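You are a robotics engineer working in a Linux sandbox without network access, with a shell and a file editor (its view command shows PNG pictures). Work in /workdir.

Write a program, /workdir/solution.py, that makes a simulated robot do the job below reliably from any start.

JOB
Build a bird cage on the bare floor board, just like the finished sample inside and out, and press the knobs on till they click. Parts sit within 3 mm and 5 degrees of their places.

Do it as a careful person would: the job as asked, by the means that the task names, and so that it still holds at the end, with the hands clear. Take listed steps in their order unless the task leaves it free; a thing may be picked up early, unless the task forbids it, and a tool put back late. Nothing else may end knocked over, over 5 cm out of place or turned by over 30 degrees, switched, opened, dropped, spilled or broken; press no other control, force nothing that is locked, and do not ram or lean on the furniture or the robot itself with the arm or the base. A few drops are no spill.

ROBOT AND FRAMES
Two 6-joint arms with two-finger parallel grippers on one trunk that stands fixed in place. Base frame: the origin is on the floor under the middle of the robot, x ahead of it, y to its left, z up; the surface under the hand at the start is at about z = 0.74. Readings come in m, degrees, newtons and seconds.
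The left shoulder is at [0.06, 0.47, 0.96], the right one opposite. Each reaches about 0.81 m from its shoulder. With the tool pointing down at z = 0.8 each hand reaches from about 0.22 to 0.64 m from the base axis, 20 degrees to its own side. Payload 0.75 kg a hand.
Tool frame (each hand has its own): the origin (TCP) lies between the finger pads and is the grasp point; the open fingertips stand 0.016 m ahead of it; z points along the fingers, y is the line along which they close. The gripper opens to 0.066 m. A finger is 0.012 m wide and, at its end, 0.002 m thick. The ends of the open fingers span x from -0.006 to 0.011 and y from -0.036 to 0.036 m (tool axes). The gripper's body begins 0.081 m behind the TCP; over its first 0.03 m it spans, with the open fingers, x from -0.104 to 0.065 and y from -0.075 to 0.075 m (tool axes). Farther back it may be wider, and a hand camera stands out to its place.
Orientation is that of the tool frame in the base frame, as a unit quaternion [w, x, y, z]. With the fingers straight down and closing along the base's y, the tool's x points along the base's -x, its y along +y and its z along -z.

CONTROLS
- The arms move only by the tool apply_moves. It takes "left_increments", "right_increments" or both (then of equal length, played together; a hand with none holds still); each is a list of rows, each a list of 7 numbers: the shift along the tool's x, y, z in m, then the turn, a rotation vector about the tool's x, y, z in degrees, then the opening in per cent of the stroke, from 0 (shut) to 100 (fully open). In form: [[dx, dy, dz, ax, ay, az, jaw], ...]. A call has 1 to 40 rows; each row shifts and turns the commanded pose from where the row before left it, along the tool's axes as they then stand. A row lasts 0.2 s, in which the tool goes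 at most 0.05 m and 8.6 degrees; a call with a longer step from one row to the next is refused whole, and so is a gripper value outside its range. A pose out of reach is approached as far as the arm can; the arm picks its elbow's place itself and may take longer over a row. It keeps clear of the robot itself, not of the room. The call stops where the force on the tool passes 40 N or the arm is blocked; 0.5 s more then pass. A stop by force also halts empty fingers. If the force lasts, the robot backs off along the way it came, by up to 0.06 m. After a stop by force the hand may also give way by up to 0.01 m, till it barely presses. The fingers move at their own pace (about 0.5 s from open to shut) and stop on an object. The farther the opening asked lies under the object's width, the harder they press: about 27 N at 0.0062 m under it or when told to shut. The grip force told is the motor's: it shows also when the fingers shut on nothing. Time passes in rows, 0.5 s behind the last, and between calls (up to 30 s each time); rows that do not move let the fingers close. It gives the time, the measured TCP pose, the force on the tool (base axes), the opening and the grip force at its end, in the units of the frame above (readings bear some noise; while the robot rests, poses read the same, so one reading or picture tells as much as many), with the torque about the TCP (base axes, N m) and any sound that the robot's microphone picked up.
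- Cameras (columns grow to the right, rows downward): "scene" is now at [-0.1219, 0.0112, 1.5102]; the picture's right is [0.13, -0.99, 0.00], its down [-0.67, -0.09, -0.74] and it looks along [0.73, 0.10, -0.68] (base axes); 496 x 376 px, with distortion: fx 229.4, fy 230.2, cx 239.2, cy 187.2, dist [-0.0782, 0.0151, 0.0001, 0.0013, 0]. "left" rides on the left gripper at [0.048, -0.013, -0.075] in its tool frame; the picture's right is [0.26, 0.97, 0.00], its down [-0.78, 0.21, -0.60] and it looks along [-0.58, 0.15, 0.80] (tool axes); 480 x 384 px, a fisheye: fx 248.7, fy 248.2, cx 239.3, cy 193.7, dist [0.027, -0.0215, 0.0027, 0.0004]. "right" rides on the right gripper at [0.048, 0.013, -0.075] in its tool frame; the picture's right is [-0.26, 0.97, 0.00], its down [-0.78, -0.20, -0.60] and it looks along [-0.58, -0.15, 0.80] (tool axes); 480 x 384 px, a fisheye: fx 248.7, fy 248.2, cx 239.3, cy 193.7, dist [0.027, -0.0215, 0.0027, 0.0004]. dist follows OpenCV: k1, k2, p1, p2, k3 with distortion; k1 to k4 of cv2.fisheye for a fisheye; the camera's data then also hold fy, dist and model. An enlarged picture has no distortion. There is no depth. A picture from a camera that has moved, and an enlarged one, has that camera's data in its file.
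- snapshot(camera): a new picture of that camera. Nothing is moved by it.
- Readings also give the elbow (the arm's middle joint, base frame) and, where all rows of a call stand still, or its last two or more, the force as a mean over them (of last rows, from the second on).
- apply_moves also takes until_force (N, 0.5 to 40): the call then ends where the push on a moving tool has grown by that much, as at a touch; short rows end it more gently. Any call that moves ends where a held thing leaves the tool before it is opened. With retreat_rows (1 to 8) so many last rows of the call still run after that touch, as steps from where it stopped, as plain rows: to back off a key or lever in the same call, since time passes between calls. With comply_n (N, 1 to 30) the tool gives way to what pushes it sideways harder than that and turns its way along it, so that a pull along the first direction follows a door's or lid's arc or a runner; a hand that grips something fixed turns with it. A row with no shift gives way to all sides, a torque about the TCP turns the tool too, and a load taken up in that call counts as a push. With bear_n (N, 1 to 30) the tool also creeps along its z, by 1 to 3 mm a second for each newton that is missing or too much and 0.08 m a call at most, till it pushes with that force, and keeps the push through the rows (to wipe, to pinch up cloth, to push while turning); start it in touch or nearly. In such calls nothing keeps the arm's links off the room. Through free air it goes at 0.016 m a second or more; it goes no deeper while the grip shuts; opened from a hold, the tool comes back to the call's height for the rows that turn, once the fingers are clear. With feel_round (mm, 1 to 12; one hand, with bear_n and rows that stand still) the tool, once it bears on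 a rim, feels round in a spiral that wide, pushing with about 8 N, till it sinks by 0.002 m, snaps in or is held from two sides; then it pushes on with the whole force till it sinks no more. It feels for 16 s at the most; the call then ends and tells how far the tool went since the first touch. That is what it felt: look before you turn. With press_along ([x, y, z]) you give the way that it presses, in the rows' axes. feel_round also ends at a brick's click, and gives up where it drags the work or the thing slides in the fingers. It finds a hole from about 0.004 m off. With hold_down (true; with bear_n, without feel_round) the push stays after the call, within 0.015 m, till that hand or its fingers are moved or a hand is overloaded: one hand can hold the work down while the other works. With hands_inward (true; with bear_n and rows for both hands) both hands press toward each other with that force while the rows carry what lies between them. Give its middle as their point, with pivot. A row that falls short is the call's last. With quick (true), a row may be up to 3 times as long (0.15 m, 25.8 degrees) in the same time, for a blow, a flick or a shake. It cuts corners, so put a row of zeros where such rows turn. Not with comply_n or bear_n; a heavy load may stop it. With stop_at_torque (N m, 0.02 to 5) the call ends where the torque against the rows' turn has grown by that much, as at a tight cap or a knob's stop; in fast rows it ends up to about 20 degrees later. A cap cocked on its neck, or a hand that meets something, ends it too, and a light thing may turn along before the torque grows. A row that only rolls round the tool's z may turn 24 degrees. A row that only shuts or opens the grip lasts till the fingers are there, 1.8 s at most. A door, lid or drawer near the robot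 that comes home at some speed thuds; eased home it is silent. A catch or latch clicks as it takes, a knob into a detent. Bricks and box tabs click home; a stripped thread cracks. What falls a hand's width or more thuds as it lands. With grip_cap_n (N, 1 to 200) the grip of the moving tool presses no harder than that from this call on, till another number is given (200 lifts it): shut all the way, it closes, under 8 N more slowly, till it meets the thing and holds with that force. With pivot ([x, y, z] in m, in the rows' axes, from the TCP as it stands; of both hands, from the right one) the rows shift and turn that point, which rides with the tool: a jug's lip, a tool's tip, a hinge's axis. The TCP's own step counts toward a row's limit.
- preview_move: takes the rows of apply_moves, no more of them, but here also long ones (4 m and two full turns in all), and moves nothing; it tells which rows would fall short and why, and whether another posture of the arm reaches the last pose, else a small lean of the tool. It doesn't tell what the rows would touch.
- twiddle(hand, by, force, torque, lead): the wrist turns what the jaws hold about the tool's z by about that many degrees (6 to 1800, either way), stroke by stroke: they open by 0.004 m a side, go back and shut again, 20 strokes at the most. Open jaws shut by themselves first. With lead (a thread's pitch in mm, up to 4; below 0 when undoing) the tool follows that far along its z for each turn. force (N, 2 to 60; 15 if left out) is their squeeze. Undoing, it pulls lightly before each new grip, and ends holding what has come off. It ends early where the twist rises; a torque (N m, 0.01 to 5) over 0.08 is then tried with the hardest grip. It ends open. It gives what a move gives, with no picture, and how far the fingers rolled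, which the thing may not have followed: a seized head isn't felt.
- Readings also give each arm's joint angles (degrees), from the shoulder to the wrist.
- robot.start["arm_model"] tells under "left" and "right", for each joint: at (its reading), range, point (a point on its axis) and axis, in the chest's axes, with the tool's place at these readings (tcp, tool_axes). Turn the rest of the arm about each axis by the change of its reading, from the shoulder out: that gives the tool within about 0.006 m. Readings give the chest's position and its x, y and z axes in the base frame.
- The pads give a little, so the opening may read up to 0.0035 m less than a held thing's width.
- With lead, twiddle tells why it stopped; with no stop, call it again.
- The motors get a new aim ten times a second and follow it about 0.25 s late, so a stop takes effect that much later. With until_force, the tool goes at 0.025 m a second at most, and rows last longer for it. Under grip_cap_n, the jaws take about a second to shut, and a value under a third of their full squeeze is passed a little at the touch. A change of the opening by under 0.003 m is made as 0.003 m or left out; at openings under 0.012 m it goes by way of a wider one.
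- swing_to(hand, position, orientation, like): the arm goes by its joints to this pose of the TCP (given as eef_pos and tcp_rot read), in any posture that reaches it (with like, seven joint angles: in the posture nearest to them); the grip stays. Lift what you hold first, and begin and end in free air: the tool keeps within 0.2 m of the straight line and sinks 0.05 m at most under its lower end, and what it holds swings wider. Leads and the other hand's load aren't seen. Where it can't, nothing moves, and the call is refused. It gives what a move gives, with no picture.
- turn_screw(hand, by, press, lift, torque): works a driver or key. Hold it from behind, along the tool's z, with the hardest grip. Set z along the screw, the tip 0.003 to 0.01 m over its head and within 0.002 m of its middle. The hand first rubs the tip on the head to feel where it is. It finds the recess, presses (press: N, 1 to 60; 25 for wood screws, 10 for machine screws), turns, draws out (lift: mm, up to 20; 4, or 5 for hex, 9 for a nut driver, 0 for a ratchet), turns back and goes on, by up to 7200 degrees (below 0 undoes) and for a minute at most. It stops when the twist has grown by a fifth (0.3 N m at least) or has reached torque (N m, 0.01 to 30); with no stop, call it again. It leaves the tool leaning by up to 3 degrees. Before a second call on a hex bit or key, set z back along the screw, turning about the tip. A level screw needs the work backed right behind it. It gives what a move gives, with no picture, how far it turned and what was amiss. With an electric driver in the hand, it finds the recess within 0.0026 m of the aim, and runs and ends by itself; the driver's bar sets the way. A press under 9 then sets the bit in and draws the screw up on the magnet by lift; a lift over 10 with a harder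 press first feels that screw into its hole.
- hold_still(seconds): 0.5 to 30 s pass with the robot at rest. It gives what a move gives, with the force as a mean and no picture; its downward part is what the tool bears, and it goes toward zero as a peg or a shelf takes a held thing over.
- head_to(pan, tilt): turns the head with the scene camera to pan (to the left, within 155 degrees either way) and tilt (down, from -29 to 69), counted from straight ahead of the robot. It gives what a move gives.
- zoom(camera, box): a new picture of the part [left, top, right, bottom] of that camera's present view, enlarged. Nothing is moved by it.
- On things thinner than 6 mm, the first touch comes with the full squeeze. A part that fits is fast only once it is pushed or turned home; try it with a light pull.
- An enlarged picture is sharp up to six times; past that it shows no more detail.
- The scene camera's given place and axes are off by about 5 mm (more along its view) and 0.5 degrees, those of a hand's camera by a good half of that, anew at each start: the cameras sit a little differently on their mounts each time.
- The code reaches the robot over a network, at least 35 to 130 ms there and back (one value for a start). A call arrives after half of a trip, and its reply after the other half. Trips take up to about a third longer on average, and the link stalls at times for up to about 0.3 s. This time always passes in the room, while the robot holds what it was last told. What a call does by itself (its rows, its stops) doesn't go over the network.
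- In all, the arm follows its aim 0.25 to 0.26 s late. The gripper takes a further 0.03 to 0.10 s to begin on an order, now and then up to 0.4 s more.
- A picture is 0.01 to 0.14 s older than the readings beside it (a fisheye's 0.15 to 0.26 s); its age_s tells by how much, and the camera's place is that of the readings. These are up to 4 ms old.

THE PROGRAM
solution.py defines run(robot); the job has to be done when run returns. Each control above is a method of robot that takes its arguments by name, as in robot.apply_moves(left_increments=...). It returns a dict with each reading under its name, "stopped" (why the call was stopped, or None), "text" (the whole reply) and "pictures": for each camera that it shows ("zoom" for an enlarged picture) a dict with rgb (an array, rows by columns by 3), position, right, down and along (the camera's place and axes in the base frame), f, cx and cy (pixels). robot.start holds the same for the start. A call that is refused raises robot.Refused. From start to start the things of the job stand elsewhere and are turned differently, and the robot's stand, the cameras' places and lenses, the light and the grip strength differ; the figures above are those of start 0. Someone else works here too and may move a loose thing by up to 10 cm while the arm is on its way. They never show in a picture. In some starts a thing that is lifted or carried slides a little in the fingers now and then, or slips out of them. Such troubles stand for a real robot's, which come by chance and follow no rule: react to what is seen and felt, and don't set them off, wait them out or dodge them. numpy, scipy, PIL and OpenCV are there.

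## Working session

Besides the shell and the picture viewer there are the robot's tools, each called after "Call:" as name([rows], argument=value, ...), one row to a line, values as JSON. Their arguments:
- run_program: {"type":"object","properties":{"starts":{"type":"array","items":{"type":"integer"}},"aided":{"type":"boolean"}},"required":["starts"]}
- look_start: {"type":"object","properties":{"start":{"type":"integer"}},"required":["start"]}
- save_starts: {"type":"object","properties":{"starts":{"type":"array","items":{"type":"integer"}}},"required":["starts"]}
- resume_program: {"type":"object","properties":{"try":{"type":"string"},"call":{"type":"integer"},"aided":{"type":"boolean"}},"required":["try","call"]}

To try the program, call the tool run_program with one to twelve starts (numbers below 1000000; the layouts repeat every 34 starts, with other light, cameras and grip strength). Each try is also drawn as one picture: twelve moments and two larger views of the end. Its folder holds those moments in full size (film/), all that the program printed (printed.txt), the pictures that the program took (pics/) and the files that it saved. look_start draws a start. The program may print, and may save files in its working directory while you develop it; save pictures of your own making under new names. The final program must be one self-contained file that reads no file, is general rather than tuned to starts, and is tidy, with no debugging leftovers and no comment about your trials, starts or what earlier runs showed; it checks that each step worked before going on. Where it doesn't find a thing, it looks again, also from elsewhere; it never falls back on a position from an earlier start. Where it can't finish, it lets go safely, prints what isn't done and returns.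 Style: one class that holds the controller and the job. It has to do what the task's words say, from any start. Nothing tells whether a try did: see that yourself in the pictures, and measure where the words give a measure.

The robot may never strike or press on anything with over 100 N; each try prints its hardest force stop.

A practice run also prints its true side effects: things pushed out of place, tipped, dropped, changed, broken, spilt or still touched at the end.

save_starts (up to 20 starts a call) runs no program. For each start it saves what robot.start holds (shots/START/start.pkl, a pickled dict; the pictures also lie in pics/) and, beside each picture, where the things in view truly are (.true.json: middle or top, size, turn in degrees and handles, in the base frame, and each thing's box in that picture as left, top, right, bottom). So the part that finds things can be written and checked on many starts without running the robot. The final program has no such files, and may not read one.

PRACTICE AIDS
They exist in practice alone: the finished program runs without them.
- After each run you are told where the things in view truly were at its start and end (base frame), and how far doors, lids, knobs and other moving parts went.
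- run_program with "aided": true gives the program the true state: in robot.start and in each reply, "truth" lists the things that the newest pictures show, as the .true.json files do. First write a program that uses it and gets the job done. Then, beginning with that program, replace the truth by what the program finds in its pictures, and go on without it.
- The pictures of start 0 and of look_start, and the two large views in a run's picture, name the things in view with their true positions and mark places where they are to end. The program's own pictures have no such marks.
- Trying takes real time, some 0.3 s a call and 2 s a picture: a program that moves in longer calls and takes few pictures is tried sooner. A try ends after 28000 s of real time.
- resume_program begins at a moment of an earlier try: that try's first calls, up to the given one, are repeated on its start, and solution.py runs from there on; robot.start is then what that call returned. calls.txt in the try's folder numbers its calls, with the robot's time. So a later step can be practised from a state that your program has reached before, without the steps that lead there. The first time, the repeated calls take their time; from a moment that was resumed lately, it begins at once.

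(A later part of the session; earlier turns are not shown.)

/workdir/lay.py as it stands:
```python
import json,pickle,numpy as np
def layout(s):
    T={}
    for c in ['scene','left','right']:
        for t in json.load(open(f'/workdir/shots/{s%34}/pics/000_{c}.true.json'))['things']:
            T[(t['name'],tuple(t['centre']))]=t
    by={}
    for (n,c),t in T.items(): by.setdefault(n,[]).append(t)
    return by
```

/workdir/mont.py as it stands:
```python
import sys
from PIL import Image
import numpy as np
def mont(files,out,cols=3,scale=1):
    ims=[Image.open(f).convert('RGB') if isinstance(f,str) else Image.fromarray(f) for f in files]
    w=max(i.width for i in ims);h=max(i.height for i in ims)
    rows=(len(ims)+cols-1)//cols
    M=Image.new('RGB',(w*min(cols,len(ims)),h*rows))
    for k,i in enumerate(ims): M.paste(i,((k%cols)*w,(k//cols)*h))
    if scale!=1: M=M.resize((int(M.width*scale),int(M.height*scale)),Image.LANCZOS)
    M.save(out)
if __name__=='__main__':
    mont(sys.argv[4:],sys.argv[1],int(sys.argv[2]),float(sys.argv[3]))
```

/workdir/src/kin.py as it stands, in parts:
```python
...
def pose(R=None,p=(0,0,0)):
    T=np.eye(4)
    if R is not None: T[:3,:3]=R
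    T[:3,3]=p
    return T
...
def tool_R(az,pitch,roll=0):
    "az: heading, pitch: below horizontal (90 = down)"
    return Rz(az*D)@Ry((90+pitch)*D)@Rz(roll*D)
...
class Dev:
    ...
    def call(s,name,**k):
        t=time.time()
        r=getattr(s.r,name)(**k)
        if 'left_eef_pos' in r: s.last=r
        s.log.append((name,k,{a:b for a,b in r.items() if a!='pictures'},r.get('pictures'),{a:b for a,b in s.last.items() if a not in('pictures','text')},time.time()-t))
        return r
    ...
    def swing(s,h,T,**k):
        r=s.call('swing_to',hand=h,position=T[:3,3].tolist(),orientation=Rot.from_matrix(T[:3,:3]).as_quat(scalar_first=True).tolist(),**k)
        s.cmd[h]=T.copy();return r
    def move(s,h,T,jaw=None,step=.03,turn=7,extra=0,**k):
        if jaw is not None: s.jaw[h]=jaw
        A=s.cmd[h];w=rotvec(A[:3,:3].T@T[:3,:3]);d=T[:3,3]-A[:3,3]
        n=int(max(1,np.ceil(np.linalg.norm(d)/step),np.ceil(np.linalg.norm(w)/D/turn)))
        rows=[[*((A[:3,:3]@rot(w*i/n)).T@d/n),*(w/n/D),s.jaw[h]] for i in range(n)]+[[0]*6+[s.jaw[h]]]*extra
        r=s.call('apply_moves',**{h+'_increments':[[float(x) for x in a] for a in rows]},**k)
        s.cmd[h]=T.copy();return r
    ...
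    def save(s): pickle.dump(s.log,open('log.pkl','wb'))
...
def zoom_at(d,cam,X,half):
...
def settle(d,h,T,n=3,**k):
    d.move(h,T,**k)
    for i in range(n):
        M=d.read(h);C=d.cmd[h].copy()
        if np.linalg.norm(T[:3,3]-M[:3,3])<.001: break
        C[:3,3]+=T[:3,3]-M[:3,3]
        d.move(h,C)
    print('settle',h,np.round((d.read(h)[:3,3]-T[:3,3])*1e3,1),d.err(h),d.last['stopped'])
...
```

```bash
cd /workdir
python3 - <<'E'
from PIL import Image
a=Image.open('/workdir/runs/004_start0/pics/005_zoom.png').resize((992,750),Image.LANCZOS)
b=Image.open('/workdir/runs/006_start0/pics/005_zoom.png').resize((750,750),Image.LANCZOS)
M=Image.new('RGB',(1742,750));M.paste(a,(0,0));M.paste(b,(992,0));M.save('/workdir/v/m.png')
E
python3 - <<'E'
import cv2,numpy as np
# board top corners in the 1.3x montage coordinates -> rough hole places
P=np.float32([[795,129],[1201,162],[1186,392],[727,350]]);Q=np.float32([[125,-83],[-125,-83],[-125,83],[125,83]])
H=cv2.getPerspectiveTransform(P,Q)
print(cv2.perspectiveTransform(np.float32([[[815,152],[1170,181],[1156,364],[762,328],[1053,258],[885,244],[850,243],[920,245],[1041,250],[1064,267]]]),H).round(1))
E
```

```text
[[[ 108.7  -65.5]
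  [-107.3  -65.7]
  [-107.9   66.8]
  [ 109.6   66.5]
  [ -44.3    0.3]
  [  53.2    0.6]
  [  73.4    2.1]
  [  33.    -0.9]
  [ -36.8   -4.8]
  [ -51.3    6.1]]]
```

View /workdir/v/m.png

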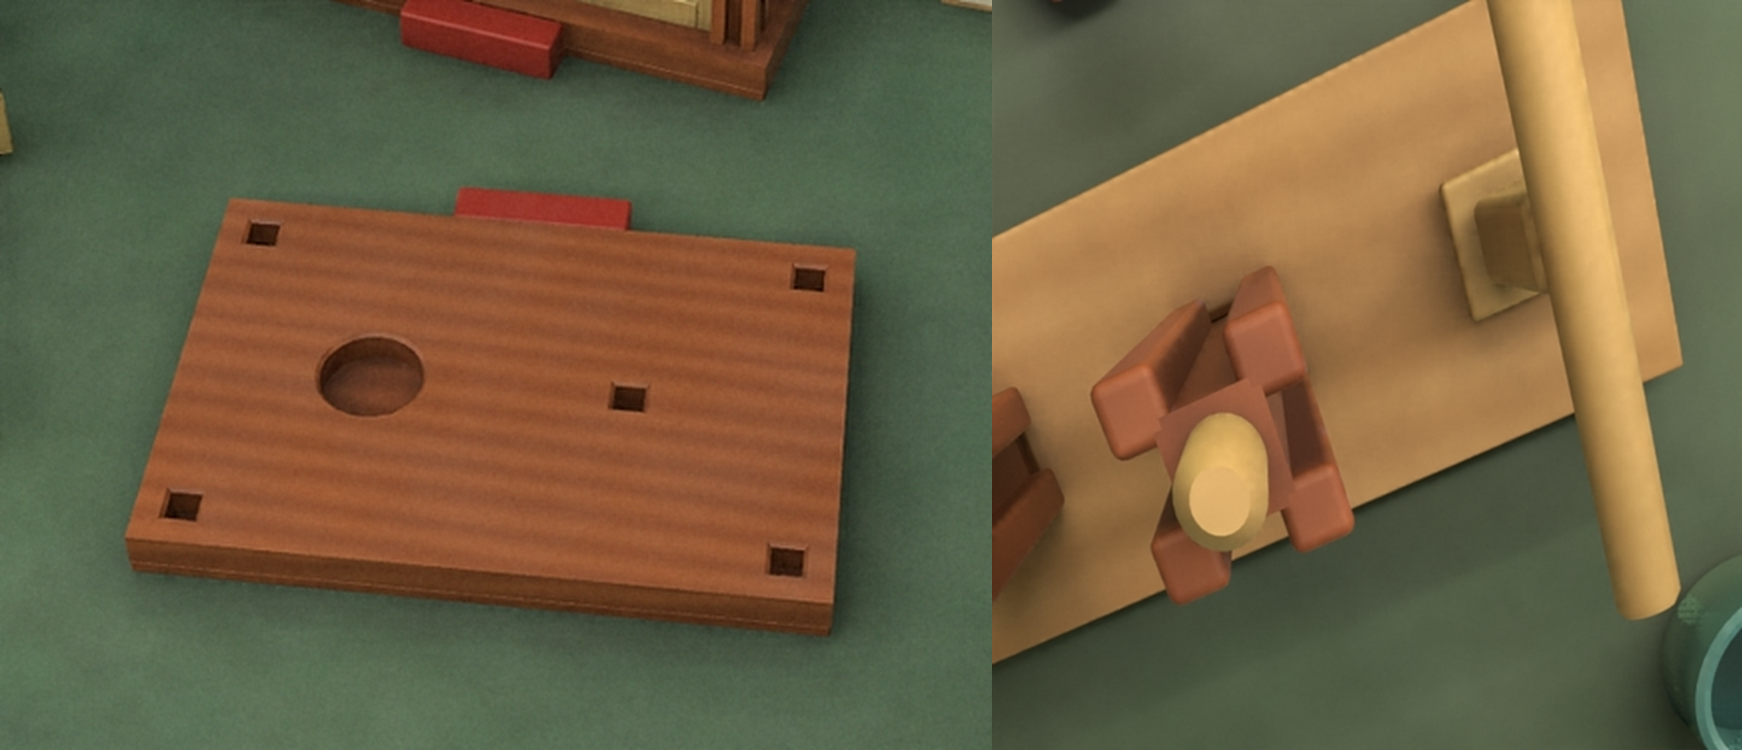

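```bash
cd /workdir; cat > e5.py <<'E'
def tr(d,n): return [(t['centre'],t['yaw'],t['tilt']) for t in d.last['truth'] if n in t['name']]
def run(robot):
    d=Dev(robot)
    h='left'
    d.swing('right',pose(tool_R(0,90),[.3,-.45,1.1]))
    settle(d,h,pose(tool_R(0,90),[.49,.2,.95]),n=0)
    settle(d,h,pose(tool_R(0,90),[.49,.225,.82]),n=0)
    d.call('snapshot',camera=h)
    zoom_at(d,h,[.444,.233,.76],55)
    zoom_at(d,h,[.512,.179,.76],70)
    settle(d,h,pose(tool_R(0,90),[.49,.13,.93]),n=0)
    d.call('snapshot',camera=h)
    zoom_at(d,h,[.512,.126,.76],140)
    # knob
    settle(d,h,pose(tool_R(-108,60),[.30,.25,.95]),n=0)
    settle(d,h,pose(tool_R(-108,60),[.29,.22,.80]),n=0)
    d.call('snapshot',camera=h)
    zoom_at(d,h,[.281,.193,.75],55)
    settle(d,h,pose(tool_R(-18,70),[.281,.193,.81]),n=0)
    zoom_at(d,h,[.281,.193,.75],55)
    settle(d,h,pose(tool_R(30,70),[.281,.193,.81]),n=0)
    zoom_at(d,h,[.281,.193,.75],55)
    settle(d,h,pose(tool_R(22,90),[.35,.3,1.0]),n=0)
    # door wall
    settle(d,h,pose(tool_R(-68,80),[.54,.43,1.0]),n=0,jaw=50)
    settle(d,h,pose(tool_R(-68,70),[.587,.446,.95]),n=1)
    d.call('snapshot',camera=h)
    settle(d,h,pose(tool_R(-68,70),[.587,.446,.888]),n=2)
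    d.call('snapshot',camera=h)
    r=d.move(h,d.cmd[h],jaw=0,extra=3);print(r['left_gripper_width'])
    d.call('snapshot',camera=h)
    settle(d,h,pose(tool_R(-68,70),[.575,.44,.96]),n=0);print(tr(d,'door'))
    settle(d,h,pose(tool_R(-68,70),[.53,.42,1.06]),n=0)
    settle(d,h,pose(tool_R(-90,70),[.40,.25,1.08]),n=0)
    d.call('snapshot',camera=h);print(tr(d,'door'))
    zoom_at(d,'scene',[.4,.25,1.0],55)
    settle(d,h,pose(tool_R(-80,60),[.25,.05,1.15]),n=0)
    d.call('snapshot',camera='scene');print(tr(d,'door'))
    zoom_at(d,'scene',[.25,.05,1.08],60)
    zoom_at(d,'scene',[.25,.05,1.04],30)
    settle(d,h,pose(tool_R(-10,60),[.35,.1,1.1]),n=0)
    zoom_at(d,'scene',[.35,.1,1.03],50)
    h='right'
    settle(d,h,pose(tool_R(80,30),[.35,-.08,1.02]),n=0)
    d.call('snapshot',camera=h)
    zoom_at(d,h,[.35,.1,1.0],90)
    d.save()
E
cat src/kin.py e5.py > solution.py
```

```text
(no output)
```

Call:
run_program(starts=[0], aided=true)

```text
start 0: the program ran to its end; ended at 43 s after 41 calls; force stops 0; side effects: cage front is still touched; picture: runs/009_start0/film.png
truly, at the start (base frame, m): cage floor board middle [0.523, 0.126, 0.75], turned 91.0 degrees; cage post middle [0.352, -0.177, 0.84], turned -89.0 degrees; cage post middle [0.353, -0.227, 0.84], turned -89.0 degrees; cage post middle [0.354, -0.277, 0.84], turned -89.0 degrees; cage post middle [0.355, -0.327, 0.84], turned -89.0 degrees; short cage wall middle [0.458, 0.393, 0.822], turned -68.0 degrees; short cage wall middle [0.523, 0.42, 0.822], turned -68.0 degrees; cage door wall middle [0.587, 0.446, 0.822], turned -68.0 degrees; long cage wall middle [0.652, 0.472, 0.822], turned -68.0 degrees; bird perch middle [0.351, -0.127, 0.788], turned -89.0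 degrees; seed cup middle [0.439, -0.093, 0.756], turned -95.0 degrees; cage roof middle [0.523, -0.326, 0.76], turned 77.0 degrees; corner knob middle [0.281, 0.193, 0.75], turned -108.0 degrees; corner knob middle [0.262, -0.024, 0.75], turned -94.0 degrees; corner knob middle [0.373, 0.426, 0.75], turned 6.0 degrees; corner knob middle [0.289, -0.181, 0.75], turned -85.0 degrees
truly, at the end (base frame, m): cage floor board middle [0.523, 0.126, 0.75], turned 91.0 degrees; cage post middle [0.352, -0.177, 0.84], turned -89.0 degrees; cage post middle [0.353, -0.227, 0.84], turned -89.0 degrees; cage post middle [0.354, -0.277, 0.84], turned -89.0 degrees; cage post middle [0.355, -0.327, 0.84], turned -89.0 degrees; short cage wall middle [0.449, 0.388, 0.822], turned -66.0 degrees; short cage wall middle [0.514, 0.416, 0.822], turned -66.0 degrees; cage door wall middle [0.362, 0.104, 1.037], turned -6.0 degrees; long cage wall middle [0.638, 0.47, 0.823], turned -66.0 degrees; bird perch middle [0.351, -0.127, 0.788], turned -89.0 degrees; seed cup middle [0.439, -0.093, 0.756], turned -95.0 degrees; cage roof middle [0.523, -0.326, 0.76], turned 77.0 degrees; corner knob middle [0.281, 0.193, 0.75], turned -108.0 degrees; corner knob middle [0.262, -0.024, 0.75], turned -94.0 degrees; corner knob middle [0.373, 0.426, 0.75], turned 6.0 degrees; corner knob middle [0.289, -0.181, 0.75], turned -85.0 degrees
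settle left [-2.8 -0.5 -0.1] (array([-2.8, -0.5, -0.1]), array([0.11, 0.34, 0.34])) None
settle left [ 1.9 -2.5  4.5] (array([ 1.9, -2.5,  4.5]), array([-0.34, -0.34,  0.11])) None
settle left [-1.3  0.2 -0.6] (array([-1.3,  0.2, -0.6]), array([ 0.  ,  0.23, -0.23])) None
settle left [ 2.5 -1.1 -1. ] (array([ 2.5, -1.1, -1. ]), array([ 0.19, -0.17,  0.18])) None
settle left [ 3.8 -2.1  5.7] (array([ 3.8, -2.1,  5.7]), array([-0.4 , -0.78,  0.12])) None
settle left [0.2 1.6 2. ] (array([0.2, 1.6, 2. ]), array([-0.27, -0.12,  0.2 ])) None
settle left [1.9 2.3 2.4] (array([1.9, 2.3, 2.4]), array([ 0.07, -0.6 , -0.13])) None
settle left [-1.5  0.  -7.2] (array([-1.5,  0. , -7.2]), array([0.63, 0.94, 0.37])) None
settle left [-2.6 -0.2 -1.5] (array([-2.6, -0.2, -1.5]), array([-0.44,  0.5 ,  0.47])) None
settle left [ 1.3 -0.3 -0.4] (array([-2.4, -0.4, -2. ]), array([-0.58,  0.42,  0.25])) None
settle left [-0.3 -0.4 -0.7] (array([-0.1, -1. ,  3.1]), array([-0.49, -0.05,  0.34])) None
0.0031
settle left [ -3.3  -0.6 -17.1] (array([ -3.3,  -0.6, -17.1]), array([-0.58,  2.11,  0.3 ])) None
[([0.568, 0.44, 0.878], -65.0, 2)]
settle left [  0.   -0.2 -14.2] (array([  0. ,  -0.2, -14.2]), array([-0.37,  1.82,  0.36])) None
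settle left [ 1.7 -0.8 -4.4] (array([ 1.7, -0.8, -4.4]), array([ 0.05,  0.86, -0.23])) None
[([0.402, 0.253, 1.011], -87.0, 1)]
settle left [-2.6  0.9 -2.9] (array([-2.6,  0.9, -2.9]), array([ 0.73, -0.06,  0.2 ])) None
[([0.254, 0.047, 1.083], -77.0, 9)]
settle left [-2.6 -0.4 -2.5] (array([-2.6, -0.4, -2.5]), array([ 0.22,  0.21, -0.04])) None
settle right [-0.8 -4.7 -8.9] (array([-0.8, -4.7, -8.9]), array([-1.27,  0.72, -0.14])) None
```

```bash
cd /workdir; ls runs/009_start0/pics/*.png | xargs -n1 basename | tr '\n' ' '; python3 mont.py v/m.png 4 1 $(ls runs/009_start0/pics/*.png | grep -v 000_ | sed -n '2,3p;5p;7,9p;10,14p;17,21p')
```

```text
000_left.png 000_right.png 000_scene.png 005_left.png 006_zoom.png 007_zoom.png 009_left.png 010_zoom.png 014_left.png 015_zoom.png 018_zoom.png 020_zoom.png 026_left.png 029_left.png 032_left.png 036_left.png 037_zoom.png 040_scene.png 041_zoom.png 042_zoom.png 044_zoom.png 047_right.png 048_zoom.png 
```

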